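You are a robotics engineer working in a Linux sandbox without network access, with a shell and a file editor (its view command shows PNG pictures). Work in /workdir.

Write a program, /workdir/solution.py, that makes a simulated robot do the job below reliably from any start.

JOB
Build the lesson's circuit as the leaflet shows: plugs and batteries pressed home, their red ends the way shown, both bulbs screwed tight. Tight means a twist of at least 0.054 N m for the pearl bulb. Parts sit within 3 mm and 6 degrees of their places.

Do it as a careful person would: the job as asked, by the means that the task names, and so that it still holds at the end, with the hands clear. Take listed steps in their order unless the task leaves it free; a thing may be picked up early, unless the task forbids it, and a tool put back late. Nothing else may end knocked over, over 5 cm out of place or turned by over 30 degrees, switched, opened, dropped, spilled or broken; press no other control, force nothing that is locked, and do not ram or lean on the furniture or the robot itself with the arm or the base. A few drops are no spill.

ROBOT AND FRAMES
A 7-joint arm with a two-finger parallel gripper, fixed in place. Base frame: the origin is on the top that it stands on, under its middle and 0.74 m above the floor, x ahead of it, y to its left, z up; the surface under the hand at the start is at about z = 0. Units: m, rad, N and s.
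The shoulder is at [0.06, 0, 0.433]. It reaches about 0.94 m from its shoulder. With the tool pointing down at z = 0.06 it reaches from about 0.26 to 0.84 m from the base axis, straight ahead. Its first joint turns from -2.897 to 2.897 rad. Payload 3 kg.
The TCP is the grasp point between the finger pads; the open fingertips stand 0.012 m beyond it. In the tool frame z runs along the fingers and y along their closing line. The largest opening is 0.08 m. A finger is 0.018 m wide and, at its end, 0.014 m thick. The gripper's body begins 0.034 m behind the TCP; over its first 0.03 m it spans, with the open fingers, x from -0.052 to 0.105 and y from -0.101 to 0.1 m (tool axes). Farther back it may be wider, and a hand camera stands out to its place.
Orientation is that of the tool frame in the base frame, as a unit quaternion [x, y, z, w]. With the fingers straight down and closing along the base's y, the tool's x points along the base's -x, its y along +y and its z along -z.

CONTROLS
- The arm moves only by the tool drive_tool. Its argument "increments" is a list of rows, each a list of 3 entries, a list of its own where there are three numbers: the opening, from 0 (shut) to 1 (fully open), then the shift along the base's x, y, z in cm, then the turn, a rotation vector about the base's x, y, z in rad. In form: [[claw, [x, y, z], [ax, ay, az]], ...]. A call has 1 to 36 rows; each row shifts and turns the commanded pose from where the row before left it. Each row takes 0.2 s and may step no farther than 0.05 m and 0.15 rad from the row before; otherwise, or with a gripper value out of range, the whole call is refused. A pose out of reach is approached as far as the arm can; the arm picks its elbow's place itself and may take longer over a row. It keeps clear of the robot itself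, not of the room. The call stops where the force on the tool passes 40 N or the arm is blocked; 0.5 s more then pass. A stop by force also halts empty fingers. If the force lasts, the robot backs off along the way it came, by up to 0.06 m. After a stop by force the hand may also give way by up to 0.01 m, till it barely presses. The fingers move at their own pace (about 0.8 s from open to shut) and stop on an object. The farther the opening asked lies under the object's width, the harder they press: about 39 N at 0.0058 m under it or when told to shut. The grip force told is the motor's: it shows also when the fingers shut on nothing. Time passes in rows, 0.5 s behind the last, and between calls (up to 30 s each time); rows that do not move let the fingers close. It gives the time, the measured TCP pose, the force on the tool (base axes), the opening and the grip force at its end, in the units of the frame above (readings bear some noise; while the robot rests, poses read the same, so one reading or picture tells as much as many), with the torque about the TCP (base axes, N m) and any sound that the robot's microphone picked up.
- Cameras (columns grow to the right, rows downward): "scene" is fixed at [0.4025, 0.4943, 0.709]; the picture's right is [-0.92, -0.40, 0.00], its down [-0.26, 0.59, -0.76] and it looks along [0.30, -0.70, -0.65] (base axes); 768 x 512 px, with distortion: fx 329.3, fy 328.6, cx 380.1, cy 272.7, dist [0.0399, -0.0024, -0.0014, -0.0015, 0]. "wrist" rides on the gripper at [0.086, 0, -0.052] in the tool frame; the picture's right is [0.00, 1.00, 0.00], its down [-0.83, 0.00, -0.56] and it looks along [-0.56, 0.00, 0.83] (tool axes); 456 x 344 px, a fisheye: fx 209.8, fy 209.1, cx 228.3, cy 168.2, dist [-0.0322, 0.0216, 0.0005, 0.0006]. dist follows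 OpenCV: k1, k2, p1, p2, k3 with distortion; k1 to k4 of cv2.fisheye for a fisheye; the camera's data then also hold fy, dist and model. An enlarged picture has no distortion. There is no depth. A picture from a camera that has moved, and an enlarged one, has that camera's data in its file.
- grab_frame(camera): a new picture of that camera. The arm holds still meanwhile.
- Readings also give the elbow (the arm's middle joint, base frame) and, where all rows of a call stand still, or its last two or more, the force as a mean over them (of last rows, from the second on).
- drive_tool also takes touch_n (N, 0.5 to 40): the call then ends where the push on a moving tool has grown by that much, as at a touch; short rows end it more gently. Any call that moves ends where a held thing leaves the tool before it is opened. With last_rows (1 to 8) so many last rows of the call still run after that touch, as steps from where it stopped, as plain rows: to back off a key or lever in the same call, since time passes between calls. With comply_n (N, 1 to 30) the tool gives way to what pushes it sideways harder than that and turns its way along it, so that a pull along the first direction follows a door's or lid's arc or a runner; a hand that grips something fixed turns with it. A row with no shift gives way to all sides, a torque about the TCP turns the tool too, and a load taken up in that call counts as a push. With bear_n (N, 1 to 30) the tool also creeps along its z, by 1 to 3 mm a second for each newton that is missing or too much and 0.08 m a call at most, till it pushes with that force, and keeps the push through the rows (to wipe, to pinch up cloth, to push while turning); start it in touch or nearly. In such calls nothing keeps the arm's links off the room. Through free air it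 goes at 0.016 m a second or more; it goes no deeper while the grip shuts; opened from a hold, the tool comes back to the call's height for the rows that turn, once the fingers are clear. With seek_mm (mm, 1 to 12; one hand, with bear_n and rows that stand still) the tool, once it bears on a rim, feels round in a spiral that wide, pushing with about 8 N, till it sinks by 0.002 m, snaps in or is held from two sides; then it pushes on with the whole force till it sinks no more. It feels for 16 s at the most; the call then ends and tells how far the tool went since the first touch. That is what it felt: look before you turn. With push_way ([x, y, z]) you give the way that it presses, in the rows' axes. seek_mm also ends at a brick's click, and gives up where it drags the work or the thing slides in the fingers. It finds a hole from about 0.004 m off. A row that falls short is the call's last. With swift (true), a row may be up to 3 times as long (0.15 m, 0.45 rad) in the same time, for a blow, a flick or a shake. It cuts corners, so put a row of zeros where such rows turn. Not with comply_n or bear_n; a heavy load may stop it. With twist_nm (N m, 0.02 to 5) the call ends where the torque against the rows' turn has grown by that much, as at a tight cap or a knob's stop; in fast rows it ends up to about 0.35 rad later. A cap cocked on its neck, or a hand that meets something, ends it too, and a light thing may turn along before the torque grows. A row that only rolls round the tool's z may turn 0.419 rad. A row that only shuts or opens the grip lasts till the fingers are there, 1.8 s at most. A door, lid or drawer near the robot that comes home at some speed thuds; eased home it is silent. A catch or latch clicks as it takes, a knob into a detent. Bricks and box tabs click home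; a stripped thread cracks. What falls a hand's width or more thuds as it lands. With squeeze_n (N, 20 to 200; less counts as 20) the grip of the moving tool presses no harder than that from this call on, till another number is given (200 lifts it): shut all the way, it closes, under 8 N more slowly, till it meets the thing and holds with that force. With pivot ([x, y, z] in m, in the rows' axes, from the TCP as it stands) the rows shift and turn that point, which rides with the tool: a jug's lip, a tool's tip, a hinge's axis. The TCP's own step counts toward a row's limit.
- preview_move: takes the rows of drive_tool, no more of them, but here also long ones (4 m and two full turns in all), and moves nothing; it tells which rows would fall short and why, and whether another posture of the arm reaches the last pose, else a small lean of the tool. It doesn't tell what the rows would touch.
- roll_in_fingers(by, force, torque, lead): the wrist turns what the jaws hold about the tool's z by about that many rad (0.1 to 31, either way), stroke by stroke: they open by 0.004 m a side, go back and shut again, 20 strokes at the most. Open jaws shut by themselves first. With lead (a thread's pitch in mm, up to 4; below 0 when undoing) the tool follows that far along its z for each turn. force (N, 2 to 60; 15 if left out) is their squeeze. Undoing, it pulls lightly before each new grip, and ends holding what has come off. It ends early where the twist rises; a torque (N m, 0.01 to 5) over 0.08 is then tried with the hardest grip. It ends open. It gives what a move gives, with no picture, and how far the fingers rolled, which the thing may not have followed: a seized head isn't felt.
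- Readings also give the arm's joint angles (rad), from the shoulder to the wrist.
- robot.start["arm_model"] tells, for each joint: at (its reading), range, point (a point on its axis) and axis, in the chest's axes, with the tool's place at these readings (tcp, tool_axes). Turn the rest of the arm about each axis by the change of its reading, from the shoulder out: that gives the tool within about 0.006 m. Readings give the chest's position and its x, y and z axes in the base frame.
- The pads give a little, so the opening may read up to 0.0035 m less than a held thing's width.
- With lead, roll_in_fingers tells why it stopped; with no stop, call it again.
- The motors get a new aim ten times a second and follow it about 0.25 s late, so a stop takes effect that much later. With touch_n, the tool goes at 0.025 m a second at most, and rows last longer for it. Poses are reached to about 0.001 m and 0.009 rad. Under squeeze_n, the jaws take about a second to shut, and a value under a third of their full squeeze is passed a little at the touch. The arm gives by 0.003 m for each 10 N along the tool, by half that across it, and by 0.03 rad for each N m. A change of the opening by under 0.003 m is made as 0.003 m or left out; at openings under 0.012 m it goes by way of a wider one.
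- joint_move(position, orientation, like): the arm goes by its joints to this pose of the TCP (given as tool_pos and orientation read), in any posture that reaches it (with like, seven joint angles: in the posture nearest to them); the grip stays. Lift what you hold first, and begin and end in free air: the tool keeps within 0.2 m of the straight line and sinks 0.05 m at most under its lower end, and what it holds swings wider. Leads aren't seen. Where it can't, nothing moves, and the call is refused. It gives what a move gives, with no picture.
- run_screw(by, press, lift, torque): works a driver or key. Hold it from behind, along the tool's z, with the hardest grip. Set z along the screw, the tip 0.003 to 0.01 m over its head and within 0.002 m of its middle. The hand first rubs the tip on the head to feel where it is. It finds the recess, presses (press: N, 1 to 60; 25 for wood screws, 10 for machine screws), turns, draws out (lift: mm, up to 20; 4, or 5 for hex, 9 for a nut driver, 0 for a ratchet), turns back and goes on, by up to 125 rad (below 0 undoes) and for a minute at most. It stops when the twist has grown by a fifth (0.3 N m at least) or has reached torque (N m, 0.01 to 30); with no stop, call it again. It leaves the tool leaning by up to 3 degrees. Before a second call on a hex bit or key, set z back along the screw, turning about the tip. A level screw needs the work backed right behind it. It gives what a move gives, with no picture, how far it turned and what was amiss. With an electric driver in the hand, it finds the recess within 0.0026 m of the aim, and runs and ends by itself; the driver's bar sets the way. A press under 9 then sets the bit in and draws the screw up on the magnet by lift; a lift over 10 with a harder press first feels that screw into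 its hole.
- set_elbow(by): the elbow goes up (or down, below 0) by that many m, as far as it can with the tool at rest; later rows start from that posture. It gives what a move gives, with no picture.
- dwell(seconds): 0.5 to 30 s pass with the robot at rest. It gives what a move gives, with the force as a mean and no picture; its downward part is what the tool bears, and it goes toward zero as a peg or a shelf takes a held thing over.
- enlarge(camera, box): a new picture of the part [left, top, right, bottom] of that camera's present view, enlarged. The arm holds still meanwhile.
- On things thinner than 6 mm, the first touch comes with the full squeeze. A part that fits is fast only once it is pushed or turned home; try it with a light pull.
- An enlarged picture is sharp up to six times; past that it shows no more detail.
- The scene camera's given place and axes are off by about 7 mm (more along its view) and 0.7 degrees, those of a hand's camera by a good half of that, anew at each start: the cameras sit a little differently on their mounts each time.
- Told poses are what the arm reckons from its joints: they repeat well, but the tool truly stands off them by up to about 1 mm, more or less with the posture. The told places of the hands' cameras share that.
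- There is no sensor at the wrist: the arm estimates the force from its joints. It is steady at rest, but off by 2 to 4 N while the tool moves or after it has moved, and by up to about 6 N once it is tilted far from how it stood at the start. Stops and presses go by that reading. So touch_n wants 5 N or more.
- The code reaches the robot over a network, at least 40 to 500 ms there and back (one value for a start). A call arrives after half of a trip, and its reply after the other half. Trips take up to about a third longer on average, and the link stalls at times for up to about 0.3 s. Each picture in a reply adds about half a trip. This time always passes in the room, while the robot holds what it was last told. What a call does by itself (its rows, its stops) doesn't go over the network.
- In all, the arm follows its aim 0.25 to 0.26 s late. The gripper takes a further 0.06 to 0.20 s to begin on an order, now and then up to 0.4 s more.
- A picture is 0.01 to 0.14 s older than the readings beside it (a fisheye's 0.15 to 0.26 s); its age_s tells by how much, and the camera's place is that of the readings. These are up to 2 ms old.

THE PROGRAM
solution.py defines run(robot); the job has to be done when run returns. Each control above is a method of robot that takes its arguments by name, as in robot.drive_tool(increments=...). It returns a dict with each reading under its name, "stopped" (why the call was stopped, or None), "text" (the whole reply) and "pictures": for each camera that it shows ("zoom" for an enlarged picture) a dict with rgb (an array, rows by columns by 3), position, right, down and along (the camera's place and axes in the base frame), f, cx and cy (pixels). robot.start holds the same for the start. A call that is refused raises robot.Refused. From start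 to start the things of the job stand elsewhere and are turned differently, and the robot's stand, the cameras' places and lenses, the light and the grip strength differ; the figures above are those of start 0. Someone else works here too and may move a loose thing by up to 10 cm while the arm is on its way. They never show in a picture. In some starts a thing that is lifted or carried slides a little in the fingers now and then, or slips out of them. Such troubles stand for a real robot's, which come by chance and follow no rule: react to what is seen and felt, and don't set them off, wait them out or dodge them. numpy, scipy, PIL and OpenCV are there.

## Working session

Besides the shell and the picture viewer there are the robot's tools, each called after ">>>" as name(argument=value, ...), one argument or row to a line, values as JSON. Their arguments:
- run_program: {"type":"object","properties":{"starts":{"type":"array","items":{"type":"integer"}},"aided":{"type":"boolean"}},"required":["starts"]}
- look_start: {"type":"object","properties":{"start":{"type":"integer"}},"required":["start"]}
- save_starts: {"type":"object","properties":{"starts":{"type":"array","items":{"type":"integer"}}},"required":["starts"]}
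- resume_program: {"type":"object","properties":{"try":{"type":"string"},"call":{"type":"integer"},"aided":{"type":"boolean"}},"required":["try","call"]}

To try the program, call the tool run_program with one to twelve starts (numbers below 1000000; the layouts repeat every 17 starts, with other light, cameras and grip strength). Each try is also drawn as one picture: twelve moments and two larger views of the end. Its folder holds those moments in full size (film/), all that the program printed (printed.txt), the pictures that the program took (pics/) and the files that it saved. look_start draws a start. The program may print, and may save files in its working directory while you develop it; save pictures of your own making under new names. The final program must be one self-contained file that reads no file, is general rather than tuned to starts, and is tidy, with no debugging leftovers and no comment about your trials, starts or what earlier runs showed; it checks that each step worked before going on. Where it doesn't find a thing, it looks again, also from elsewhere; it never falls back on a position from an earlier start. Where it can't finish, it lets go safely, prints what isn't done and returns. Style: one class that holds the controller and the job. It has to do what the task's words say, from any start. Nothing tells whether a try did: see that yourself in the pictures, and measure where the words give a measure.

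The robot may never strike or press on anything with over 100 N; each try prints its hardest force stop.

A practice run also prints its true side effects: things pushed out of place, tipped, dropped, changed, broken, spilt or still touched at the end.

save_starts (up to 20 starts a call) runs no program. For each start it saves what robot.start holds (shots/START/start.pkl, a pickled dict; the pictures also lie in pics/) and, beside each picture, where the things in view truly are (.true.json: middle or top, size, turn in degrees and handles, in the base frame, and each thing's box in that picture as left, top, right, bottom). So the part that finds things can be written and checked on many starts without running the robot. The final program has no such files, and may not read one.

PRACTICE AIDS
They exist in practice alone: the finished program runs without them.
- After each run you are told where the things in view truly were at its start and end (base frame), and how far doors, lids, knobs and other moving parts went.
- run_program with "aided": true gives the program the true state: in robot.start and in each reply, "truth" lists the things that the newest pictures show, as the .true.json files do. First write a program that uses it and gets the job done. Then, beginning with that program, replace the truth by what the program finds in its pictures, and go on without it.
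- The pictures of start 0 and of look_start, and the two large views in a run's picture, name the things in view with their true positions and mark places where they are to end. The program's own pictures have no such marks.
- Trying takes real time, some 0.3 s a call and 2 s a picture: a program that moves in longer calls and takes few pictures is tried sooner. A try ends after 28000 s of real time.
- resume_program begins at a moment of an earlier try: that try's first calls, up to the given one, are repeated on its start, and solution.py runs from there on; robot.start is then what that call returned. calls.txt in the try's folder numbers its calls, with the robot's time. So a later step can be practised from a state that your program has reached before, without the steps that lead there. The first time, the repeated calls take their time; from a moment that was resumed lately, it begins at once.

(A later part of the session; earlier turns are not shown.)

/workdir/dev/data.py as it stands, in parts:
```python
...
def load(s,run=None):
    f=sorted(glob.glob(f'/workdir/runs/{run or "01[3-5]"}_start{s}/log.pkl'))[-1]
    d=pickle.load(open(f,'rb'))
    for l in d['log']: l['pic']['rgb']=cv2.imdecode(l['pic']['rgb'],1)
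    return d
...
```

```bash
cd /workdir && sed -n 260,276p runs/017_start2/calls.txt; cat > stage/exp_jam.py <<'E'
import numpy as np
from scipy.spatial.transform import Rotation
np.set_printoptions(precision=2, suppress=True, linewidth=200)
def run(robot):
    r0=robot.start
    claw=24/80
    p0=np.array(r0['tool_pos']); R0=Rotation.from_quat(r0['orientation'])
    print('start',p0*1000,r0['finger_gap'],R0.as_matrix())
    def rep(tag,r):
        print(tag,(np.array(r['tool_pos'])-p0)*1000,'rot',(Rotation.from_quat(r['orientation'])*R0.inv()).as_rotvec()*1000,'F',np.array(r['force']),'T',np.array(r['ft_torque']),'gap %.1f'%(r['finger_gap']*1000),str(r['stopped'])[:40],r.get('heard'))
    def truth():
        r=robot.grab_frame(camera='wrist')
        print([(t['name'],t['centre'],t['tilt'],t['yaw']) for t in r.get('truth',[]) if 'fuse' in t['name']])
    Z=[claw,[0,0,0],[0,0,0]]
    truth()
    rep('down',robot.drive_tool(increments=[[claw,[0,0,-0.3],[0,0,0]]]*4+[Z]*3))
    for k in range(9):
        r=robot.drive_tool(increments=[[claw,[0,0,-0.2],[0,0,0]]]+[Z]*3); rep('step',r)
        if r['stopped'] or r.get('heard'): break
    truth()
E
cp stage/exp_jam.py solution.py
```

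```text
260 465.1 s drive_tool
261 467.0 s drive_tool
262 468.2 s drive_tool
263 469.3 s joint_move
264 470.4 s dwell
265 470.6 s enlarge
266 472.2 s drive_tool
267 473.0 s drive_tool
268 476.7 s drive_tool
269 477.5 s drive_tool
270 478.6 s drive_tool
271 479.6 s drive_tool
272 480.8 s drive_tool
273 481.6 s drive_tool
274 483.5 s drive_tool
275 485.8 s joint_move
276 486.9 s dwell
```

>>> resume_program(
  try="017_start2",
  call=266,
  aided=true,
)

```text
start 2: the program ran to its end; ended at 488 s after 12 calls; force stops 1, the hardest at 40 N; side effects: cb fuse is still touched; picture: runs/018_start2/film.png
truly, at the start (base frame, m): circuit panel middle [0.293, 0.258, 0.021], turned -91.0 degrees; push switch plug middle [0.3, 0.494, 0.029], turned -90.0 degrees; fuse plug middle [0.236, 0.586, 0.025], turned -90.0 degrees; link plug middle [0.193, 0.69, 0.011], turned -22.0 degrees; white lamp plug middle [0.148, -0.164, 0.011], turned 147.0 degrees; yellow lamp plug middle [0.173, 0.006, 0.03], turned -90.0 degrees; resistor plug middle [0.074, 0.577, 0.011], turned -55.0 degrees; diode plug middle [0.236, 0.494, 0.03], turned -90.0 degrees; link plug middle [0.294, 0.68, 0.011], turned -52.0 degrees; resistor plug middle [0.379, 0.68, 0.011], turned 24.0 degrees; buzzer plug middle [0.236, 0.006, 0.028], turned -90.0 degrees; link plug middle [0.363, 0.586, 0.025], turned -90.0 degrees; pearl bulb middle [0.235, -0.155, 0.007], turned -80.0 degrees; pearl bulb middle [0.309, -0.151, 0.007], turned 91.0 degrees; battery middle [0.3, -0.086, 0.029], turned -90.0 degrees; battery middle [0.363, -0.04, 0.029], turned -90.0 degrees
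truly, at the end (base frame, m): circuit panel middle [0.293, 0.258, 0.021], turned -91.0 degrees; push switch plug middle [0.382, 0.365, 0.033], turned -91.0 degrees; fuse plug middle [0.379, 0.149, 0.034], turned -91.0 degrees; link plug middle [0.193, 0.69, 0.011], turned -22.0 degrees; white lamp plug middle [0.148, -0.164, 0.011], turned 147.0 degrees; yellow lamp plug middle [0.173, 0.006, 0.03], turned -90.0 degrees; resistor plug middle [0.074, 0.577, 0.011], turned -55.0 degrees; diode plug middle [0.236, 0.494, 0.03], turned -90.0 degrees; link plug middle [0.294, 0.68, 0.011], turned -52.0 degrees; resistor plug middle [0.379, 0.68, 0.011], turned 24.0 degrees; buzzer plug middle [0.236, 0.006, 0.028], turned -90.0 degrees; link plug middle [0.363, 0.586, 0.025], turned -90.0 degrees; battery middle [0.363, -0.04, 0.029], turned -90.0 degrees; circuit leaflet middle [0.531, 0.252, 0.133], turned -91.0 degrees; lamp board middle [0.268, -0.04, 0.013], turned -90.0 degrees; plug board middle [0.268, 0.54, 0.011], turned -90.0 degrees
start [379.7 147.3  85.5] 0.024 [[-1.    0.02 -0.09]
 [ 0.02  1.    0.  ]
 [ 0.09  0.   -1.  ]]
[('fuse plug', [0.379, 0.149, 0.038], 0, -91.0)]
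down [  0.4   0.5 -12.1] rot [0. 0. 0.] F [-0.7  2.   0.3] T [-0.29 -0.14  0.11] gap 24.0 None None
step [  0.2   0.4 -13.9] rot [0. 0. 0.] F [0.1 2.2 0.5] T [-0.23  0.    0.17] gap 24.0 None None
step [  0.3   0.4 -15.7] rot [0. 0. 0.] F [0.3 1.6 0.5] T [-0.27 -0.03  0.15] gap 24.0 None None
step [  0.6   0.1 -17.7] rot [-2.    0.02  0.09] F [1.5 1.  0.9] T [-0.32  0.17  0.11] gap 24.0 None None
step [  1.5   0.1 -17.9] rot [-2.04 -3.98  0.08] F [1.8 1.6 5.4] T [-0.38  0.06  0.08] gap 24.0 None None
step [  0.9   0.4 -20.6] rot [ 0.05 -4.    1.99] F [1.7 0.2 4.1] T [-0.24  0.07  0.07] gap 24.2 None None
step [  1.7   0.5 -21.2] rot [-0.06 -5.99 -0.01] F [ 1.4 -1.3  8.2] T [-0.14  0.07 -0.03] gap 24.2 None None
step [  2.    0.5 -21.4] rot [-0.08 -7.99 -0.02] F [ 0.6 -1.7 13.2] T [-0.17  0.03 -0.05] gap 24.2 None None
step [  2.1   0.5 -21.6] rot [-2.08 -7.97  0.07] F [-0.3 -2.1 16.8] T [-0.17  0.03 -0.06] gap 24.2 None None
step [  2.3   0.3 -21.7] rot [-2.1  -9.97  0.07] F [-2.2 -2.8 23.1] T [-0.19 -0.01 -0.06] gap 24.2 None None
[('fuse plug', [0.379, 0.149, 0.034], 3, -91.0)]
```

```bash
cd /workdir/dev && cat > t31.py <<'E'
import re,sys,pickle,numpy as np
run=sys.argv[1]
for s in range(17):
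    f=f'/workdir/runs/{run}_start{s}/trace.txt'
    try: L=open(f).read().split('\n')
    except: continue
    log={l['n']:l for l in pickle.load(open(f'/workdir/runs/{run}_start{s}/log.pkl','rb'))}
    out=[];mode=None
    for l in L:
        m=re.match(r'\[(\d+) ',l); n=int(m.group(1)) if m else None
        if ' PICK ' in l: name=l.split('PICK ')[1].split(' w')[0]; mode='H'
        if ' PRESS ' in l: name=l.split('PRESS ')[1]; mode='P'
        if 'confirm' in l or '  board ' in l: n0=n; stop=''; T=log[n]['tool']
        if 'its limit' in l: stop='!'
        if ' push ' in l and 'above' in l and (mode=='P' or 'False' in l or stop):
            ok='True' in l; h=float(l.split()[-1])
            e=f"{name[:4]}:{mode}t{np.degrees(np.arccos(-T[2,2])):.0f}{stop}{'+' if ok else '-'}"
            if not out or out[-1]!=e: out.append(e)
    print(s,' '.join(out))
E
python t31.py 017
```

```text
0 resi:Pt0+ link:Pt5!- link:Pt10+
1 push:Pt0+ fuse:Pt0+ link:Pt0+
2 push:Pt0!+ fuse:Pt5!- fuse:Pt5- fuse:Pt5!- fuse:Pt5- link:Ht4!+ whit:Pt0+
3 link:Pt0+ whit:Pt5!- whit:Pt5- whit:Pt5!- whit:Pt5!+ link:Pt10!- link:Pt5!- link:Pt5+
4 whit:Pt0+ resi:Pt5!- resi:Pt5+ link:Pt10+
5 push:Pt0+ fuse:Pt0+ resi:Pt0+ link:Pt0+
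6 resi:Pt0!+ link:Pt0+
7 whit:Pt5!- whit:Pt5+ link:Pt10+
8 yell:Ht12!- yell:Pt5!- yell:Pt5+ link:Pt5+
9 push:Pt0+ fuse:Pt5!- fuse:Pt5- fuse:Pt5!- fuse:Pt5- fuse:Pt5!- fuse:Pt5- fuse:Pt0+
10 link:Pt0+ yell:Pt5!+ resi:Ht10!+ buzz:Pt15!- buzz:Pt15+
11 push:Pt0+ fuse:Pt0+ link:Pt5+
```

```bash
cd /workdir && cat > stage/exp_jam.py <<'E'
import numpy as np
from scipy.spatial.transform import Rotation
np.set_printoptions(precision=2, suppress=True, linewidth=200)
OFFSET=0.0
def run(robot):
    r0=robot.start
    claw=24/80
    p0=np.array(r0['tool_pos']); R0=Rotation.from_quat(r0['orientation'])
    def rep(tag,r):
        print(tag,(np.array(r['tool_pos'])-p0)*1000,'rot',(Rotation.from_quat(r['orientation'])*R0.inv()).as_rotvec()*1000,'F',np.array(r['force']),'T',np.array(r['ft_torque']),'gap %.1f'%(r['finger_gap']*1000),str(r['stopped'])[:40],r.get('heard'))
        return r
    def truth():
        r=robot.grab_frame(camera='wrist')
        print([(t['name'],t['centre'],t['tilt'],t['yaw']) for t in r.get('truth',[]) if 'fuse' in t['name']])
    r=rep('down',robot.drive_tool(increments=[[claw,[OFFSET/4,0,-0.4],[0,0,0]]]*4))
    line=np.array(r['tool_pos'])
    for k in range(8):
        d=(line-np.array(r['tool_pos']))*100
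        r=robot.drive_tool(increments=[[claw,[d[0],d[1],-0.2],[0,0,0]]]); rep('step',r)
        if r['stopped'] or r.get('heard') or r['force'][2]>28: break
    truth()
    if not r.get('heard') and not r['stopped']:
        for dx in (-.1,-.1,-.1,.3,.1,.1,.1):
            r=robot.drive_tool(increments=[[claw,[dx,0,0],[0,0,0]]]); rep('rock',r)
            if r['stopped'] or r.get('heard'): break
        truth()
E
cp stage/exp_jam.py solution.py
```

```text
(no output)
```

>>> resume_program(
  try="017_start2",
  call=266,
  aided=true,
)

```text
start 2: the program ran to its end; ended at 481 s after 10 calls; force stops 0; side effects: cb fuse is still touched; picture: runs/019_start2/film.png
truly, at the start (base frame, m): circuit panel middle [0.293, 0.258, 0.021], turned -91.0 degrees; push switch plug middle [0.3, 0.494, 0.029], turned -90.0 degrees; fuse plug middle [0.236, 0.586, 0.025], turned -90.0 degrees; link plug middle [0.193, 0.69, 0.011], turned -22.0 degrees; white lamp plug middle [0.148, -0.164, 0.011], turned 147.0 degrees; yellow lamp plug middle [0.173, 0.006, 0.03], turned -90.0 degrees; resistor plug middle [0.074, 0.577, 0.011], turned -55.0 degrees; diode plug middle [0.236, 0.494, 0.03], turned -90.0 degrees; link plug middle [0.294, 0.68, 0.011], turned -52.0 degrees; resistor plug middle [0.379, 0.68, 0.011], turned 24.0 degrees; buzzer plug middle [0.236, 0.006, 0.028], turned -90.0 degrees; link plug middle [0.363, 0.586, 0.025], turned -90.0 degrees; pearl bulb middle [0.235, -0.155, 0.007], turned -80.0 degrees; pearl bulb middle [0.309, -0.151, 0.007], turned 91.0 degrees; battery middle [0.3, -0.086, 0.029], turned -90.0 degrees; battery middle [0.363, -0.04, 0.029], turned -90.0 degrees
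truly, at the end (base frame, m): circuit panel middle [0.293, 0.258, 0.021], turned -91.0 degrees; push switch plug middle [0.382, 0.365, 0.033], turned -91.0 degrees; fuse plug middle [0.379, 0.149, 0.029], turned -91.0 degrees; link plug middle [0.193, 0.69, 0.011], turned -22.0 degrees; white lamp plug middle [0.148, -0.164, 0.011], turned 147.0 degrees; yellow lamp plug middle [0.173, 0.006, 0.03], turned -90.0 degrees; resistor plug middle [0.074, 0.577, 0.011], turned -55.0 degrees; diode plug middle [0.236, 0.494, 0.03], turned -90.0 degrees; link plug middle [0.294, 0.68, 0.011], turned -52.0 degrees; resistor plug middle [0.379, 0.68, 0.011], turned 24.0 degrees; buzzer plug middle [0.236, 0.006, 0.028], turned -90.0 degrees; link plug middle [0.363, 0.586, 0.025], turned -90.0 degrees; battery middle [0.363, -0.04, 0.029], turned -90.0 degrees; circuit leaflet middle [0.531, 0.252, 0.133], turned -91.0 degrees; lamp board middle [0.268, -0.04, 0.013], turned -90.0 degrees; plug board middle [0.268, 0.54, 0.011], turned -90.0 degrees
down [  0.6   0.4 -16.2] rot [-2.    0.02  0.09] F [-0.4  2.3 -0.6] T [-0.3  -0.06  0.07] gap 24.0 None None
step [  0.9   0.5 -17.7] rot [-2.    0.02  0.09] F [-0.1  1.4  0.6] T [-0.21 -0.05  0.14] gap 24.0 None None
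step [  0.9   0.4 -18.5] rot [-2.02 -1.98  0.09] F [0.3 1.2 3. ] T [-0.21 -0.23  0.15] gap 24.0 None None
step [  0.4   0.7 -20.3] rot [-2.04 -3.98  0.08] F [1.3 0.3 2.6] T [-0.12 -0.06  0.09] gap 24.2 None None
step [  1.3   0.3 -21.3] rot [ 1.94 -6.01 -0.1 ] F [2.2 1.7 5.3] T [-0.18  0.01  0.15] gap 24.2 None None
step [  1.3   0.5 -22. ] rot [ 1.92 -8.01 -0.11] F [2.8 0.1 7.7] T [-0.13  0.02  0.15] gap 24.2 None None
step [  1.2   0.6 -22.7] rot [  1.88 -12.01  -0.11] F [ 3.7 -1.1 11. ] T [-0.04 -0.07  0.12] gap 24.2 None None
step [  0.4   0.5 -25.4] rot [-0.1  -9.99 -0.02] F [ 3.8  0.  11.7] T [-0.14 -0.15  0.1 ] gap 24.2 None None
step [  0.7   0.5 -27.1] rot [-0.1  -9.99 -0.02] F [ 3.4  1.3 11.5] T [-0.32 -0.04  0.13] gap 24.2 None snap
[('fuse plug', [0.379, 0.149, 0.029], 0, -91.0)]
```

```bash
cd /workdir && for s in 9 10 6 7; do echo "=== $s"; grep -n -B6 -m2 "refused\|did not get" runs/017_start$s/trace.txt | cut -c1-190; done; echo; grep -A40 -m1 "refused" runs/017_start10/trace.txt | cut -c1-170 | tail -32
```

```text
=== 9
180-[690 1295s]    held agree 0.81 gap 53.2 change [ 0.5 -0.8  0.4  0.7  1.9  0.1]
181-[691 1295s]    board agree 0.93 n 121 moved [-0.4 -0.4 -0.1  0.  -0.4  0.2]
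182-[694 1301s]    lower left 2.2 F [-0.5 -1.3  4.5]
183-[696 1304s]       drive_tool z 46.3 F [ 0.1 -5.2 13.6] gap 53.2 None snap 
184-[697 1305s]    push True above home 0.5
185-[699 1309s] PICK yellow lamp w54 v29 at [179.    5.1  43.4] arm 4.2 
186:[703 1317s]    refused joint_move was refused: it found no way there; nothing moved
187:[705 1319s]    refused joint_move was refused: it found no way there; nothing moved
=== 10
10-[102 198s] inspect [252.   2.] [('buzzer', [236.6, -144.8, 31.7], [0.0, -0.0, 1.0], 6.8)] lead 1.38
11-[110 221s] inspect [-446.  -52.] [('link', [287.7, 537.2, 10.9], [0.0, -1.0, 0.0], 2.0)] lead 1.36
12-[117 237s] inspect [-414.  -76.] [('fuse', [222.1, 533.0, 11.2], [0.0, -1.0, -0.0], 4.8)] lead 1.42
13-[123 252s] inspect [-114.  136.] [] lead 1.32
14-[131 271s] inspect [130. 162.] [] lead 1.32
15-[140 291s] inspect [-430.   86.] [('link', [385.0, 525.7, 10.9], [-0.0, -1.0, -0.0], 7.0)] lead 1.30
16:[142 301s]    refused joint_move was refused: it found no way there; nothing moved
17:[144 303s]    refused joint_move was refused: it found no way there; nothing moved
=== 6
405-[1156 1870s] inspect [402.8 -73.6] [('bulb', [214.9, -102.4, 8.0], [-0.98, -0.07, 0.19], 3.7)] lead 1.16
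406-Trying again: the bulb cannot be gripped.
407-[1159 1878s] chart [398.8 -77.4]
408-[1167 1889s] inspect [402.8 -73.4] [('bulb', [214.3, -102.5, 8.1], [-0.98, -0.03, 0.19], 2.4)] lead 1.13
409-[1173 1901s] inspect [ 262.8 -127.4] [] lead 1.10
410-[1180 1912s] inspect [ 280.8 -127.4] [] lead 1.10
411:[1186 1922s]    refused joint_move was refused: it found no way there; nothing moved
412:[1187 1922s]    refused joint_move was refused: it found no way there; nothing moved
=== 7
85-[406 732s]    push True above home -0.4
86-[408 734s] PICK white lamp w54 ^44 at [ 247.  -276.7   17.4] arm 2.1 
87-[414 743s]    confirm agree 0.83 n 126 moved [-0.  -0.6 -0.  -0.8 -1.4  0. ]
88-[416 747s]    lower left 0.2 F [-1.2 -0.3  2.7]
89-[420 752s]    held agree 0.77 gap 54.0 change [-0.9 -0.4  0.6  4.3  4.7 -1. ]
90-[420 752s] PUT entry v45 at [347.8 204.3  49.7] arm 0.8
91:[422 754s]    refused joint_move was refused: it found no way there; nothing moved

[203 402s] inspect [ 94. 146.] [] lead 1.38
[210 417s] inspect [170. 164.] [] lead 1.30
[218 436s] inspect [266. -62.] [('yellow lamp', [173.8, -144.9, 31.8], [0.0, 0.0, 1.0], 6.3)] lead 1.30
[225 454s] inspect [ 80. 158.] [] lead 1.26
[235 475s] inspect [-140.  134.] [] lead 1.25
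[242 492s] inspect [-458.  -56.] [] lead 1.25
[250 510s] inspect [ 80. 134.] [] lead 1.24
[260 530s] inspect [152. 166.] [] lead 1.24
[267 545s] inspect [104. 162.] [] lead 1.18
[275 562s] inspect [282. 136.] [('battery', [363.9, -191.1, 28.9], [-0.0, -0.0, 1.0], 2.9)] lead 1.18
[285 585s] inspect [188. 168.] [] lead 1.15
[292 601s] inspect [332.  76.] [('battery', [300.5, -237.8, 29.3], [-0.0, -0.0, 1.0], 2.5)] lead 1.15
[300 616s] inspect [106. 132.] [] lead 1.10
[308 636s] inspect [-414.   36.] [] lead 1.09
[314 649s] inspect [-220.  -54.] [('diode', [237.1, 343.7, 31.7], [-0.0, -0.0, 1.0], 3.5)] lead 1.07
[323 667s] inspect [414. -70.] [('bulb', [141.7, -305.3, 8.1], [-0.98, 0.1, 0.19], 5.3)] lead 1.06
[330 683s] inspect [394.  92.] [('bulb', [314.6, -300.0, 8.1], [-0.98, -0.03, 0.19], 3.0)] lead 0.88
[336 697s] inspect [206. 170.] [] lead 0.81
[346 720s] inspect [-456.  -38.] [] lead 0.79
[353 736s] inspect [-154.  146.] [] lead 0.73
[359 750s] inspect [-460.  -74.] [] lead 0.72
[366 766s] inspect [-392. -108.] [] lead 0.70
[375 788s] inspect [124. 130.] [] lead 0.66
[382 804s] inspect [-158.  128.] [] lead 0.61
[388 818s] inspect [-430.   26.] [] lead 0.60
[395 835s] inspect [-432.    8.] [] lead 0.60
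[402 852s] inspect [-406.   92.] [] lead 0.54
[409 868s] inspect [-348.  102.] [] lead 0.52
[418 889s] inspect [130. 162.] [] lead 0.51
[425 904s] inspect [116. 148.] [] lead 0.50
[425 904s] PICK push switch w22 ^0 at [301.2 343.8  41.4] arm 0.1 
[430 917s]    confirm agree 0.79 n 151 moved [ 0.2  0.1 -0.  -0.8 -0.9 -3.7]
```

```bash
cd /workdir && awk 'NR>60' runs/017_start10/trace.txt | grep -v "held agree\|board agree\|confirm agree" | cut -c1-170 | sed -n 1,200p | grep -n -B8 -A25 -m1 "did not get\|refused"; cat runs/017_start10/printed.txt | uniq -c
```

```text
1-[444 937s]       drive_tool z 55.3 F [-2.2  1.1  2.3] gap 21.3 stopped in row 4: the force on the tool changed by as much a  
2-[444 937s]    lower left 3.3 F [-2.2  1.1  2.3]
3-[446 941s]       drive_tool z 44.7 F [-4.6 -2.4 13.9] gap 21.3 None snap 
4-[447 942s]    push True above home -0.3
5-[449 946s] PICK fuse w20 v0 at [222.1 533.   20.7] arm 0.0 
6-[455 962s]    lower left -0.4 F [-1.  -0.1 -0.3]
7-[459 967s] PUT patch v0 at [ 209.3 -255.5   43.4] arm 0.8
8:[463 980s]    refused joint_move was refused: it found no way there; nothing moved
9-[467 989s]       drive_tool z 42.2 F [-0.2 -0.8  0. ] gap 19.2 stopped in row 8: the force on the tool changed by as much a  
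10-[467 989s]    lower left 0.8 F [-0.2 -0.8  0. ]
11-[472 997s] !! truth fuse plug [0.209, -0.248, 0.033] tilt 90 yaw 0.0
12-[476 1004s] inspect [359.9 -14.7] [('fuse', [209.8, -256.1, 33.0], [0.0, -1.0, -0.0], 6.7)] lead 0.00
13-[476 1004s] PICK fuse w54 ^50 at [ 209.8 -266.    41.3] arm 0.1 
14-[482 1017s]    lower left 0.6 F [1.1 0.7 0. ]
15-[486 1022s] PUT rack v38 at [374.2 436.5  41.9] arm 0.3
16-[498 1044s]    lower left -0.0 F [-1.   0.5  0.6]
17-[500 1048s] PICK fuse w22 ^0 at [364.1 435.7  41.5] arm 0.3 
18-[506 1058s]    lower left 0.3 F [-2.1  0.7  0.7]
19-[510 1063s] PUT home v0 at [339.6 -16.8  46. ] arm 1.0
20-[518 1079s]       drive_tool z 54.0 F [-1.7  0.4 -0.5] gap 21.3 stopped in row 3: the force on the tool changed by as much a  
21-[518 1079s]    lower left 1.3 F [-1.7  0.4 -0.5]
22-[520 1082s]       drive_tool z 46.5 F [-3.1 -0.1 11.6] gap 21.3 None snap 
23-[521 1083s]    push True above home 0.8
24-[523 1087s] PICK link w54 ^0 at [385.  525.7  20.4] arm 0.1 
25-[531 1115s]    lower left 0.4 F [-0.9 -0.6  1.2]
26-[535 1121s] PUT patch v0 at [ 194.3 -254.    44. ] arm 0.9
27-[539 1134s]    refused joint_move was refused: it found no way there; nothing moved
28-[543 1142s]    lower left 0.8 F [-2.4 -0.4  0.5]
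29-[548 1150s] !! truth link plug [0.194, -0.245, 0.033] tilt 90 yaw 0.0
30-[552 1157s] inspect [360.2 -30.2] [('link', [194.8, -253.2, 32.8], [-0.0, 1.0, 0.0], 3.6)] lead 0.00
31-[552 1157s] PICK link w54 ^59 at [ 194.9 -264.4   39.3] arm 0.0 
32-[558 1182s]    lower left 0.6 F [1.2 1.  0.6]
33-[562 1188s] PUT entry v30 at [312.1 184.4  54.2] arm 0.4
      1 Trying again: joint_move was refused: it found no way there; nothing moved.
      1 Trying again: the buzzer did not snap in.
      1 Trying again: the link is not where it was.
      4 Trying again: the hand did not get where it was sent.
      1 Trying again: joint_move was refused: it found no way there; nothing moved.
     21 Trying again: the hand did not get where it was sent.
      1 Giving up: the hand did not get where it was sent.
      1 Not done: the link of step 4.
      2 Not done: the bulb of step 5.
      2 Not done: the battery of step 6.
      1 END calls 1625 pics 283 clock 3634 cpu 944 open 5
```

```bash
cd /workdir && cat src/c_vision.py
```

```text
# ---------------------------------------------------------------- pictures

def lens_pixels(lens, points):
    """Pixels in a camera's plain picture of points given in its own frame."""
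    matrix = np.array([[lens['f'], 0, lens['cx']], [0, lens.get('fy', lens['f']), lens['cy']], [0, 0, 1]])
    bend = cv2.fisheye.projectPoints if lens.get('model') == 'fisheye' else cv2.projectPoints
    pixels = bend(points.reshape(-1, 1, 3), np.zeros(3), np.zeros(3), matrix, lens.get('dist', np.zeros(4)))[0]
    return pixels.reshape(-1, 2)


def camera_pose(picture):
    axes = np.column_stack([picture[name] for name in ('right', 'down', 'along')])
    return pose(picture['position'], Rotation.from_matrix(axes).as_matrix())


def as_view(picture, gain, fix, blinds):
    """An enlarged picture, with its colours balanced and its camera's place corrected."""
    image = cv2.GaussianBlur(picture['rgb'].astype(np.float32) * np.float32(gain), (0, 0), 0.7)
    return SimpleNamespace(image=image, eye=camera_pose(picture) @ fix, focal=picture['f'], blinds=blinds,
                           centre=np.array([picture['cx'], picture['cy']]) - 0.5)


def project(view, points):
    local = (points - view.eye[:3, 3]) @ view.eye[:3, :3]
    return local[..., :2] / np.maximum(local[..., 2:], MM) * view.focal + view.centre


def on_level(view, pixels, height):
    """The points of the given height that the pixels show."""
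    pixels = np.asarray(pixels, float)
    rays = np.concatenate([(pixels - view.centre) / view.focal, np.ones_like(pixels[..., :1])], -1) @ view.eye[:3, :3].T
    return view.eye[:3, 3] + rays * (height - view.eye[2, 3]) / np.minimum(rays[..., 2:], -0.05)


def inside(view, pixels, margin=3):
    return ((pixels > margin) & (pixels < np.array(view.image.shape[1::-1]) - 1 - margin)).all(-1)


def sample(image, pixels):
    return cv2.remap(image, pixels.astype(np.float32), None, cv2.INTER_LINEAR, borderMode=cv2.BORDER_REPLICATE)


def from_above(view, frame, reach, height, cell=MM):
    """The level of the given height as seen in the view: its colours, its points, and which of them are in view."""
    x, y = np.meshgrid(np.arange(-reach[0], reach[0], cell), np.arange(-reach[1], reach[1], cell))
    points = apply(frame, np.dstack([x, y, 0 * x]))
    points[..., 2] = height
    pixels = project(view, points)
    return sample(view.image, pixels), points, inside(view, pixels)


def tints(colours):
    red, green, blue = colours[..., 0], colours[..., 1], colours[..., 2]
    total = red + green + blue + 0.12
    return (red - blue) / total, (2 * green - red - blue) / (1.73 * total), np.log(total)


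def likeness(tint, paint):
    """From 0 to 1: how well the tints go with the paint."""
    (a, b, level), (u, v, pale, deep, dark, bright) = tint, np.moveaxis(paint, -1, 0)
    share = np.clip((a * u + b * v) / (u * u + v * v), pale, deep)
    off = ((a - share * u) ** 2 + (b - share * v) ** 2) / 0.03 ** 2 + ((level - np.clip(level, dark, bright)) / 0.2) ** 2
    return 1 / (1 + off * off / 4)


def blobs(mask, smallest, largest):
    """The pixels, as column and row, of each connected patch whose area lies within the limits."""
    count, labels, stats, _ = cv2.connectedComponentsWithStats(mask.astype(np.uint8))
    return [np.argwhere(labels == k)[:, ::-1] for k in range(1, count) if smallest <= stats[k, 4] <= largest]


# ---------------------------------------------------------------- fitting shapes to pictures

def outline(model, T, eye, blinds=()):
    """Points on the edges of the model that the eye sees, their outward normals and the paints within them."""
    own = apply(inverse(T), eye)
    ahead = unit(-own)
    right = unit(np.cross(ahead, np.eye(3)[np.argmin(np.abs(ahead))]))
    basis = np.array([right, np.cross(ahead, right)])
    rows = [model.marks[np.einsum('ni,ni->n', unit(own - model.marks[:, :3]), model.marks[:, 6:9]) > 0.2]]
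    for solid in model.solids:
        rays = solid.points - own
        seen = rays @ basis.T * np.linalg.norm(own) / np.maximum(rays @ ahead, MM)[:, None]
        hull = cv2.convexHull(seen.astype(np.float32) * 1000, clockwise=True, returnPoints=False)[:, 0]
        points, ways = along(np.c_[seen, solid.points][hull], model.spacing)
        rows.append(np.c_[points[:, 2:], ways[:, 2:], np.zeros((len(ways), 3)), np.tile(solid.paint, (len(ways), 1))])
    rows = np.vstack(rows)
    points = apply(T, rows[:, :3])
    normals = unit(np.cross(points - eye, rows[:, 3:6] @ T[:3, :3].T))
    clear = ~hidden(points, eye, *stacked(placed(T, model.cores) + list(blinds)))
    return points[clear], normals[clear], rows[clear, 9:].astype(np.float32)


def find_edges(view, model, T, reach, blinds):
    """For each point of the model's outline, the offset to the likeliest edge in the view and its quality."""
    points, normals, paints = outline(model, T, view.eye[:3, 3], view.blinds + blinds)
    shown = inside(view, project(view, points))
    points, normals, paints = points[shown], normals[shown], paints[shown]
    if not len(points):
        return points, normals, np.zeros(0), np.zeros(0), np.zeros(0)
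    pixel = (points - view.eye[:3, 3]) @ view.eye[:3, 2] / view.focal
    step = np.maximum(0.8 * pixel, reach / 10)
    count = int(2 * reach / step.min()) + 5
    offsets = step[:, None] * np.arange(-count, count + 1)
    colours = sample(view.image, project(view, points[:, None] + offsets[..., None] * normals[:, None]))
    like = likeness(tints(colours), paints[:, None])
    slope = np.linalg.norm(colours[:, 2:] - colours[:, :-2], axis=-1) / (colours.mean((1, 2)) + 0.2)[:, None]
    before, here, after = slope[:, 1:-3], slope[:, 2:-2], slope[:, 3:-1]
    offsets = offsets[:, 3:-3] + step[:, None] * np.clip((after - before) / (4 * here - 2 * after - 2 * before + 1e-6), -1, 1)
    within, beyond = np.maximum(like[:, :-6], like[:, 1:-5]), np.minimum(like[:, 6:], like[:, 5:-1])
    quality = (here >= np.maximum(before, after)) * here ** 2 / (here ** 2 + 0.06 ** 2) * (0.3 + 0.7 * within)
    merit = quality * (1.4 - beyond) * here ** 0.3 * np.exp(-0.5 * (offsets / np.maximum(reach, step[:, None])) ** 2)
    best = np.arange(len(points)), merit.argmax(1)
    return points, normals, offsets[best], quality[best], pixel


def fit(model, T, views, reaches, slack, axes=np.eye(3), blinds=(), expected=None, calibrate=False):
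    """Moves the pose till the model's edges lie on the views' edges; returns it and each edge point's support.

    The slack is the spread, along and about the axes, round the expected pose. Several views may each be off a
    little. With calibrate, the error that their cameras have in common is found and taken out of them.
    """
    expected = T if expected is None else expected
    wobble = 0.5 * MM if len(views) > 1 else 1e-6
    prior = np.diag(1 / np.r_[slack, np.repeat([0.01, 0.02] if calibrate else [1e-6, 1e-6], 3), [wobble] * 3 * len(views)])
    prior[:6, :6] = prior[:6, :6] @ np.kron(np.eye(2), axes.T)
    shifts = np.zeros((len(views), 3))
    for reach in np.multiply(reaches, MM):
        found = []
        for k, view in enumerate(views):
            seen, R = moved(T, shifts[k]), view.eye[:3, :3]
            points, normals, offsets, qualities, pixel = find_edges(view, model, seen, reach, list(blinds))
            rows = np.c_[normals, np.cross(points - seen[:3, 3], normals), -normals @ R,
                         np.cross(normals, points - view.eye[:3, 3]) @ R, np.kron(np.eye(len(views))[k], normals)]
            found.append((rows, offsets, qualities, 0.2 * MM + 0.6 * pixel))
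        rows, offsets, qualities, spreads = map(np.concatenate, zip(*found))
        pull = prior @ np.r_[difference(expected, T), np.zeros(6), -shifts.ravel()]
        step = np.zeros(len(prior))
        for width in (1.0, 0.6, 0.3):
            scale = np.maximum(spreads, width * reach)
            weights = np.sqrt(qualities) / (1 + ((offsets - rows @ step) / scale) ** 2) / (2 * scale)
            system = np.vstack([rows * weights[:, None], prior])
            step = np.linalg.solve(system.T @ system, system.T @ np.r_[offsets * weights, pull])
        T, shifts = nudged(T, step[:6]), shifts + step[12:].reshape(-1, 3)
        for view in views if calibrate else ():
            view.eye = view.eye @ nudged(np.eye(4), step[6:12])
    return T, qualities * np.exp(-0.5 * ((offsets - rows @ step) / (1.5 * spreads)) ** 2)


def merit(found):
    return (found[1] - 0.4).sum()


def agreement(found):
    return found[1].sum() / max(len(found[1]), 40)


def painted(kind, T, views):
    """From 0 to 1: whether each of the thing's paints shows where it should."""
    shares = []
    for solid in kind.rough.solids:
        middle = solid.points.mean(0)
        points = apply(T, middle + np.array([0.3, 0.55, 0.8])[:, None, None] * (solid.points - middle))
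        shares.append(max(likeness(tints(sample(view.image, project(view, points))), solid.paint).mean() for view in views))
    return min(1.0, min(shares) / 0.2)


LOOSE = (0.02, 0.02, 0.02, 0.5, 0.5, 0.5)
RESTING = (0.02, 0.02, 0.7 * MM, 0.004, 0.004, 0.5)


# ---------------------------------------------------------------- finding things

def spot_panel(view):
    """The panel's rough pose from the pattern of its brass rings, or None."""
    middle = on_level(view, np.array(view.image.shape[1::-1]) / 2, PANEL_TOP)
    colours, points, shown = from_above(view, pose(middle), (0.35, 0.35), PANEL_TOP)
    blueness = np.log(colours[..., 2] + 0.05) - np.log(colours[..., :2].mean(-1) + 0.05)
    brass = cv2.GaussianBlur(blueness, (0, 0), 7) - cv2.GaussianBlur(blueness, (0, 0), 2.5)
    spots = points[shown & (brass > 0.05) & (brass == ndimage.maximum_filter(brass, 25))]
    spots = spots[:, 0] + 1j * spots[:, 1]
    rings = (RINGS[:, 0] + 1j * RINGS[:, 1]) * MM
    best = (0, None, None)
    for first, second in itertools.permutations(spots, 2):
        if abs(abs(second - first) - 2 * PIN_OFFSET * MM) < 3 * MM:
            trials = first + (second - first) / abs(second - first) * (rings - rings[::2, None])
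            misses = np.abs(trials[..., None] - spots)
            votes = np.exp(-(misses.min(2) / 0.008) ** 2).sum(1)
            if votes.max() > best[0]:
                best = (votes.max(), misses[votes.argmax()].min(1) < 0.01, spots[misses[votes.argmax()].argmin(1)])
    votes, good, found = best
    if votes < 15:
        return None
    yaw = np.angle(np.vdot(rings[good] - rings[good].mean(), found[good] - found[good].mean()))
    place = found[good].mean() - rings[good].mean() * np.exp(1j * yaw)
    return flat(place.real, place.imag, 0, yaw)


def edge_maps(view, tolerance):
    """For each of eight directions, how sharp an edge across it lies within the tolerance; stacked one below another."""
    level = cv2.blur(view.image.mean(2), (15, 15)) + 0.2
    dx, dy = (cv2.Sobel(view.image, -1, *order, scale=0.2) for order in ((1, 0), (0, 1)))
    xx, xy, yy = (cv2.blur((a * b).sum(2), (3, 3)) / level ** 2 for a, b in ((dx, dx), (dx, dy), (dy, dy)))
    size = 2 * int(tolerance) + 1
    window = cv2.getStructuringElement(cv2.MORPH_ELLIPSE, (size, size))
    maps = []
    for angle in np.arange(8, dtype=np.float32) * np.float32(np.pi / 4):
        across = (xx - yy) * np.cos(angle) + 2 * xy * np.sin(angle)
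        sharp = np.maximum(across / (xx + yy + 0.07 ** 2), 0) ** 2
        maps.append(cv2.blur(cv2.dilate(sharp, window), (size, size)))
    return np.vstack(maps)


def ground(points, boards):
    """The height of the table or the board under each point."""
    heights = np.zeros(np.shape(points)[:-1])
    for board in boards:
        over = (np.abs(apply(inverse(board.pose), points)[..., :2]) < board.kind.boxes[0][1][:2]).all(-1)
        heights = np.where(over, board.kind.top, heights)
    return heights


def settled(kind, T, boards):
    """The nearest pose in which the thing rests on what is under it."""
    def tip(rest):
        return np.arccos(np.clip(T[2, :3] @ rest[0], -1, 1)) - rest[1] * DEG
    rest = min(kind.rests, key=lambda rest: abs(tip(rest)))
    axes = turn(unit(np.cross(T[:3, :3] @ rest[0], Z)), tip(rest)) @ T[:3, :3]
    return pose((*T[:2, 3], ground(T[:3, 3], boards) + rest[2] * MM), axes)


def guesses(kind, views, near, boards, taken):
    """The likeliest rough poses of a kind of thing close to a point: those at rest, and any."""
    steps = np.arange(-24, 25, 3) * MM
    lifts = np.tile([0, 11 * MM, -9 * MM], len(steps) ** 2)
    places = np.array([(near[0] + x, near[1] + y, 0) for x in steps for y in steps]).repeat(3, 0)
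    places[:, 2] = ground(places, boards) + kind.rests[0][2] * MM + lifts
    free = np.all([places[:, 2] > 5 * MM] + [np.linalg.norm(places - other, axis=1) > 0.013 for other in taken], 0)
    places, lifts = places[free], lifts[free]
    scores = np.zeros((len(kind.attitudes), len(places)))
    paints = np.array([solid.paint for solid in kind.rough.solids])
    for view in views:
        eye, down = view.eye[:3, 3], np.array([0, len(view.image)])
        depth, depths = (near - eye) @ view.eye[:3, 2], (places - eye) @ view.eye[:3, 2]
        edges, tint = edge_maps(view, 1.5 * MM * view.focal / depth), tints(view.image)
        colours = np.vstack([cv2.blur(likeness(tint, paint), (5, 5)) for paint in paints])
        middles, scales = project(view, places)[:, None], (depth / depths)[:, None, None]
        for k, attitude in enumerate(kind.attitudes):
            points, normals, within = outline(kind.rough, pose(near, attitude), eye)
            pixels = project(view, points)
            outward = project(view, points + 2.5 * MM * normals) - pixels
            at = middles + (pixels - project(view, near)) * scales
            direction = np.round(np.arctan2(outward[:, 1], outward[:, 0]) / (np.pi / 8))[:, None] % 8 * down
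            layer = np.abs(within[:, None] - paints).sum(2).argmin(1)[:, None] * down
            score = (sample(edges, at + direction) + 0.6 * sample(colours, at + (layer - outward))
                     - 0.3 * sample(colours, at + (layer + outward)))
            scores[k] += (score * inside(view, at)).mean(1)
    level = np.array([np.allclose(settled(kind, pose(axes=R), [])[:3, :3], R, atol=0.01) for R in kind.attitudes])
    return [[pose(places[table[k].argmax()], kind.attitudes[k]) for k in np.argsort(-table.max(1))[:4]]
            for table in (scores * level[:, None] * (lifts == 0), scores)]


def locate(kind, views, near, boards, blinds, taken=()):
    """The best fit of a kind of thing close to a point; one at rest is preferred to one that leans."""
    def refine(model, T, reaches, resting):
        start = settled(kind, T, boards) if resting else T
        return fit(model, start, views, reaches, RESTING if resting else LOOSE, blinds=blinds)

    best = []
    for resting, starts in zip((True, False), guesses(kind, views, near, boards, taken)):
        rough = sorted((refine(kind.rough, T, (3, 2, 1.5, 1), resting) for T in starts), key=merit)
        starts = [T @ twin for T, _ in rough[-1:] for twin in kind.twins] + [T for T, _ in best]
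        best.append(max((refine(kind.shape, T, (2, 1.2, 0.8, 0.5), resting) for T in starts), key=merit))
    lying, leaning = best
    off = difference(leaning[0], settled(kind, leaning[0], boards))
    if abs(off[2]) < 5 * MM and np.linalg.norm(off[3:]) < 7 * DEG:
        return max(lying, refine(kind.shape, leaning[0], (2, 1.2, 0.8, 0.5), True), key=merit)
    return leaning if merit(leaning) > merit(lying) + 0.12 * abs(merit(lying)) + 4 else lying


def conviction(kind, found, views):
    """How surely a fit shows that kind of thing; edges that it would have hidden from view count against it."""
    edges = sum(len(outline(kind.shape, found[0], view.eye[:3, 3])[0]) for view in views)
    return (merit(found) - 0.2 * (edges - len(found[1]))) / np.sqrt(edges + 1) * painted(kind, found[0], views)


def identify(views, near, boards, blinds, taken):
    """The part that lies close to a point, away from the places taken, or None."""
    around = [tints(from_above(view, pose(near), (0.035, 0.035), near[2])[0]) for view in views]
    parts = []
    for kind in KINDS:
        if min((likeness(tint, kind.paint) > 0.5).sum() for tint in around) > 100:
            found = locate(kind, views, near, boards, blinds, taken)
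            if all(np.linalg.norm(found[0][:3, 3] - other) > 0.012 for other in taken):
                parts.append(new_part(kind, found[0], conviction(kind, found, views)))
    return max((part for part in parts if part.conviction > 1.3), key=lambda part: part.conviction, default=None)


def new_part(kind, T, sureness, place=None):
    return SimpleNamespace(kind=kind, pose=T, conviction=sureness, place=place, done=False)


def spot_racks(view, frame):
    """Rough poses of the wooden rectangles that the view shows whole."""
    colours, points, shown = from_above(view, frame, (0.3, 0.3), RACK_TOP, 2 * MM)
    wood = cv2.morphologyEx((shown & (likeness(tints(colours), PAINTS['wood']) > 0.5)).astype(np.uint8),
                            cv2.MORPH_OPEN, np.ones((4, 4)))
    found = []
    for blob in blobs(wood, 7000, 16000):
        corners = cv2.boxPoints(cv2.minAreaRect(points[blob[:, 1], blob[:, 0], :2].astype(np.float32)))
        short, long = sorted(np.diff(corners[:3], axis=0), key=np.linalg.norm)
        if np.allclose(np.linalg.norm([short, long], axis=1), (0.2, 0.26), atol=0.025):
            found.append(flat(*corners.mean(0), 0, np.arctan2(short[1], short[0])))
    return found


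def spot_leaflet(view, panel):
    """The middle of the leaflet's foot behind the panel: the nearest long line at which the table turns into paper."""
    best, foot = 0.0, panel @ flat(0, 0.13, 0)
    for yaw in np.arange(-15, 15.1, 0.5) * DEG:
        colours, _, shown = from_above(view, panel @ flat(0, 0.19, 0, yaw), (0.08, 0.07), 0)
        level = np.log(colours.sum(2) + 0.12)
        rise = np.percentile((level[4:] - level[:-4]) * (shown[4:] & shown[:-4]), 30, axis=1)
        if rise.max() > best:
            row = np.argmax(rise > 0.6 * rise.max())
            best, foot = rise.max(), panel @ flat(0, 0.19, 0, yaw) @ flat(0, row * MM - 0.069, 0)
    x, z = np.meshgrid(np.arange(-360, 361), np.arange(4, 100, 2))
    pixels = project(view, apply(foot @ LEAFLET_LEAN, np.dstack([x, 0 * x, z]) * MM))
    level = ndimage.median_filter(np.percentile(np.log(sample(view.image, pixels).sum(2) + 0.12), 90, axis=0), 21)
    shown = inside(view, pixels).mean(0) > 0.5
    rise = (level[8:] - level[:-8]) * (shown[8:] & shown[:-8])
    left = np.argmax(rise[:-LEAFLET_WIDTH] - rise[LEAFLET_WIDTH:])
    return foot @ flat((x[0, left + 4] + LEAFLET_WIDTH / 2) * MM, 0, 0)


def strangers(view, frame, reach, boards, blinds):
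    """What stands out from the table and the boards: a mask of small things, one of bulky ones, and their points."""
    def disk(size):
        return cv2.getStructuringElement(cv2.MORPH_ELLIPSE, (size, size))

    def tidy(mask, *steps):
        for operation, size in steps:
            mask = cv2.morphologyEx(mask.astype(np.uint8), operation, disk(size))
        return mask > 0

    colours, points, shown = from_above(view, frame, reach, RACK_TOP, 2 * MM)
    shown &= ~hidden(points.reshape(-1, 3), view.eye[:3, 3], *stacked(view.blinds + blinds)).reshape(shown.shape)
    tint, heights = tints(colours), ground(points, boards)
    like = {name: likeness(tint, paint) > 0.5 for name, paint in PAINTS.items()}
    vivid = shown & np.any([like[name] for name in ('blue', 'navy', 'green', 'yellow', 'orange', 'red')], 0) & ~like['wood']
    neutral = shown & (np.hypot(tint[0], tint[1]) < 0.07)
    rim = tidy(heights > 0, (cv2.MORPH_GRADIENT, 5))
    dark = neutral & (cv2.morphologyEx(tint[2], cv2.MORPH_BLACKHAT, disk(25)) > 0.5) & (tint[2] < 0.1)
    pale = neutral & (cv2.morphologyEx(tint[2], cv2.MORPH_TOPHAT, disk(17)) > 0.12)
    bulky = np.zeros_like(vivid)
    for blob in blobs(tidy(vivid, (cv2.MORPH_CLOSE, 3), (cv2.MORPH_OPEN, 3)), 1400, np.inf):
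        bulky[blob[:, 1], blob[:, 0]] = True
    mask = vivid | dark | (pale & (heights < PANEL_TOP)) | (neutral & (heights == RACK_TOP) & ~rim)
    return tidy(mask & ~tidy(bulky, (cv2.MORPH_DILATE, 5)), (cv2.MORPH_CLOSE, 3), (cv2.MORPH_OPEN, 4)), bulky, points


def likeliest(chart, things, boards, tried):
    """The most thing-like spot of a chart that no known thing explains: its score and its point.

    The spots tried so far come with the share of its score that each keeps.
    """
    mask = chart.mask.astype(np.float32)
    pixels = project(chart.view, chart.points)
    known = np.zeros(chart.view.image.shape[:2], np.uint8)
    for thing in things:
        outer = apply(thing.pose, np.vstack([solid.points for solid in thing.kind.shape.solids]))
        cv2.fillConvexPoly(known, cv2.convexHull(np.clip(project(chart.view, outer), -9999, 9999).astype(np.int32)), 1)
    mask *= cv2.dilate(sample(known, pixels), np.ones((5, 5))) == 0
    score = cv2.GaussianBlur(mask, (0, 0), 3) + cv2.GaussianBlur(mask, (0, 0), 6) - cv2.GaussianBlur(mask, (0, 0), 14)
    beside = point_gaps(chart.points, *stacked([placed(board.pose, board.kind.boxes)[0] for board in boards]))
    score *= np.where((beside < 0.045).sum(-1) > 1, 0.25, 1.0)
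    for point, share in tried:
        score[np.linalg.norm(chart.points[..., :2] - point[:2], axis=-1) < 0.018] *= share
    peak = np.unravel_index(score.argmax(), score.shape)
    return score[peak], chart.points[peak]
```

```bash
cd /workdir && grep -n -B22 -A16 -m1 "Trying again: the hand did not get" runs/017_start10/trace.txt | cut -c1-190
```

```text
241-[883 1733s] PRESS buzzer
242-[888 1742s]    confirm agree 0.77 n 172 moved [-0.2 -0.1  0.2 -0.   0.1  1.6]
243-[892 1750s]       drive_tool z 59.9 F [ 1.5 -0.3 21.3] gap 24.5 None snap 
244-[893 1751s]    push True above home 2.1
245-[894 1753s] PICK link w54 v0 at [287.7 537.2  16.9] arm 0.1 
246-[900 1768s]    confirm agree 0.40 n 111 moved [ 0.6  0.3 -0.   2.4 -0.2 -2.4]
247-Trying again: the link is not where it was.
248-[903 1772s] chart [-436.5  -26.7]
249-[909 1781s] inspect [-410.5  -10.7] [('link', [295.2, 536.8, 10.8], [0.0, -1.0, 0.0], 7.7)] lead 1.46
250-[909 1781s] PICK link w54 ^0 at [295.2 536.8  20.3] arm 0.1 
251-[913 1797s]    confirm agree 0.90 n 145 moved [-0.1  0.  -0.1 -2.7 -0.2 -1.2]
252-[915 1802s]    lower left 0.2 F [-1.7  1.1 -0.8]
253-[919 1807s]    held agree 0.90 gap 53.2 change [-0.4  0.4  0.2 -1.1  8.5 -0.3]
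254-[919 1807s] PUT patch v0 at [327.4 380.6  44.3] arm 0.0
255-[922 1820s]    lower left 0.7 F [-0.9  1.5  3.2]
256-[931 1834s] inspect [-285.3   30.4] [('link', [328.6, 380.5, 32.8], [0.0, 1.0, 0.0], 3.8)] lead 0.00
257-[931 1834s] PICK link w54 v39 at [337.  380.5  42.8] arm 0.5 
258-[936 1856s]    confirm agree 0.61 n 131 moved [-0.6 -0.7  0.  -0.7 -0.1  2.2]
259-[938 1860s]    lower left 0.5 F [-1.1  1.2  0.7]
260-[942 1866s]    held agree 0.85 gap 53.0 change [-0.6  0.3  0.9  0.8 42.2 -0.5]
261-[942 1866s] PUT entry ^47 at [178.6  21.4  52.6] arm 3.7
262-[946 1876s]       drive_tool z 113.5 F [ 0.3 -0.2  0.8] gap 53.0 None  
263:Trying again: the hand did not get where it was sent.
264-[946 1876s] PUT entry ^47 at [178.6  21.4  52.6] arm 3.6
265-[949 1882s]       drive_tool z 113.0 F [-0.1  0.5 -0.1] gap 53.0 None  
266-Trying again: the hand did not get where it was sent.
267-[949 1882s] PUT patch v22 at [220.  453.8  49.9] arm 0.2
268-[956 1899s]    lower left -0.0 F [-2.4 -0.6  2.9]
269-[961 1906s] !! truth link plug [0.212, 0.453, 0.033] tilt 90 yaw 90.0
270-[964 1911s] inspect [-344.5  -90.3] [('link', [220.6, 453.0, 32.7], [0.0, 1.0, 0.0], 3.4)] lead 0.00
271-[964 1911s] PICK link w54 v0 at [220.6 453.   42.2] arm 0.4 
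272-[971 1934s]    confirm agree 0.68 n 112 moved [-0.1 -0.  -0.1 -0.  -1.5 -1.8]
273-[973 1939s]    lower left 0.4 F [-0.7  1.5 -0.5]
274-[977 1944s]    held agree 0.84 gap 53.2 change [-0.2 -0.6  0.2 -2.8  3.5 -0.5]
275-[977 1944s] PUT patch ^0 at [213.9 453.7  43.6] arm 0.0
276-[980 1956s]    lower left 0.4 F [-1.1  0.9  2.3]
277-[985 1963s] !! truth link plug [0.208, 0.448, 0.033] tilt 90 yaw 135.0
278-[989 1970s] inspect [-345.3  -89.6] [('link', [214.2, 453.3, 32.8], [0.0, 1.0, 0.0], 3.2)] lead 0.00
279-[989 1970s] PICK link w54 v39 at [220.1 459.2  42.7] arm 0.1 
```

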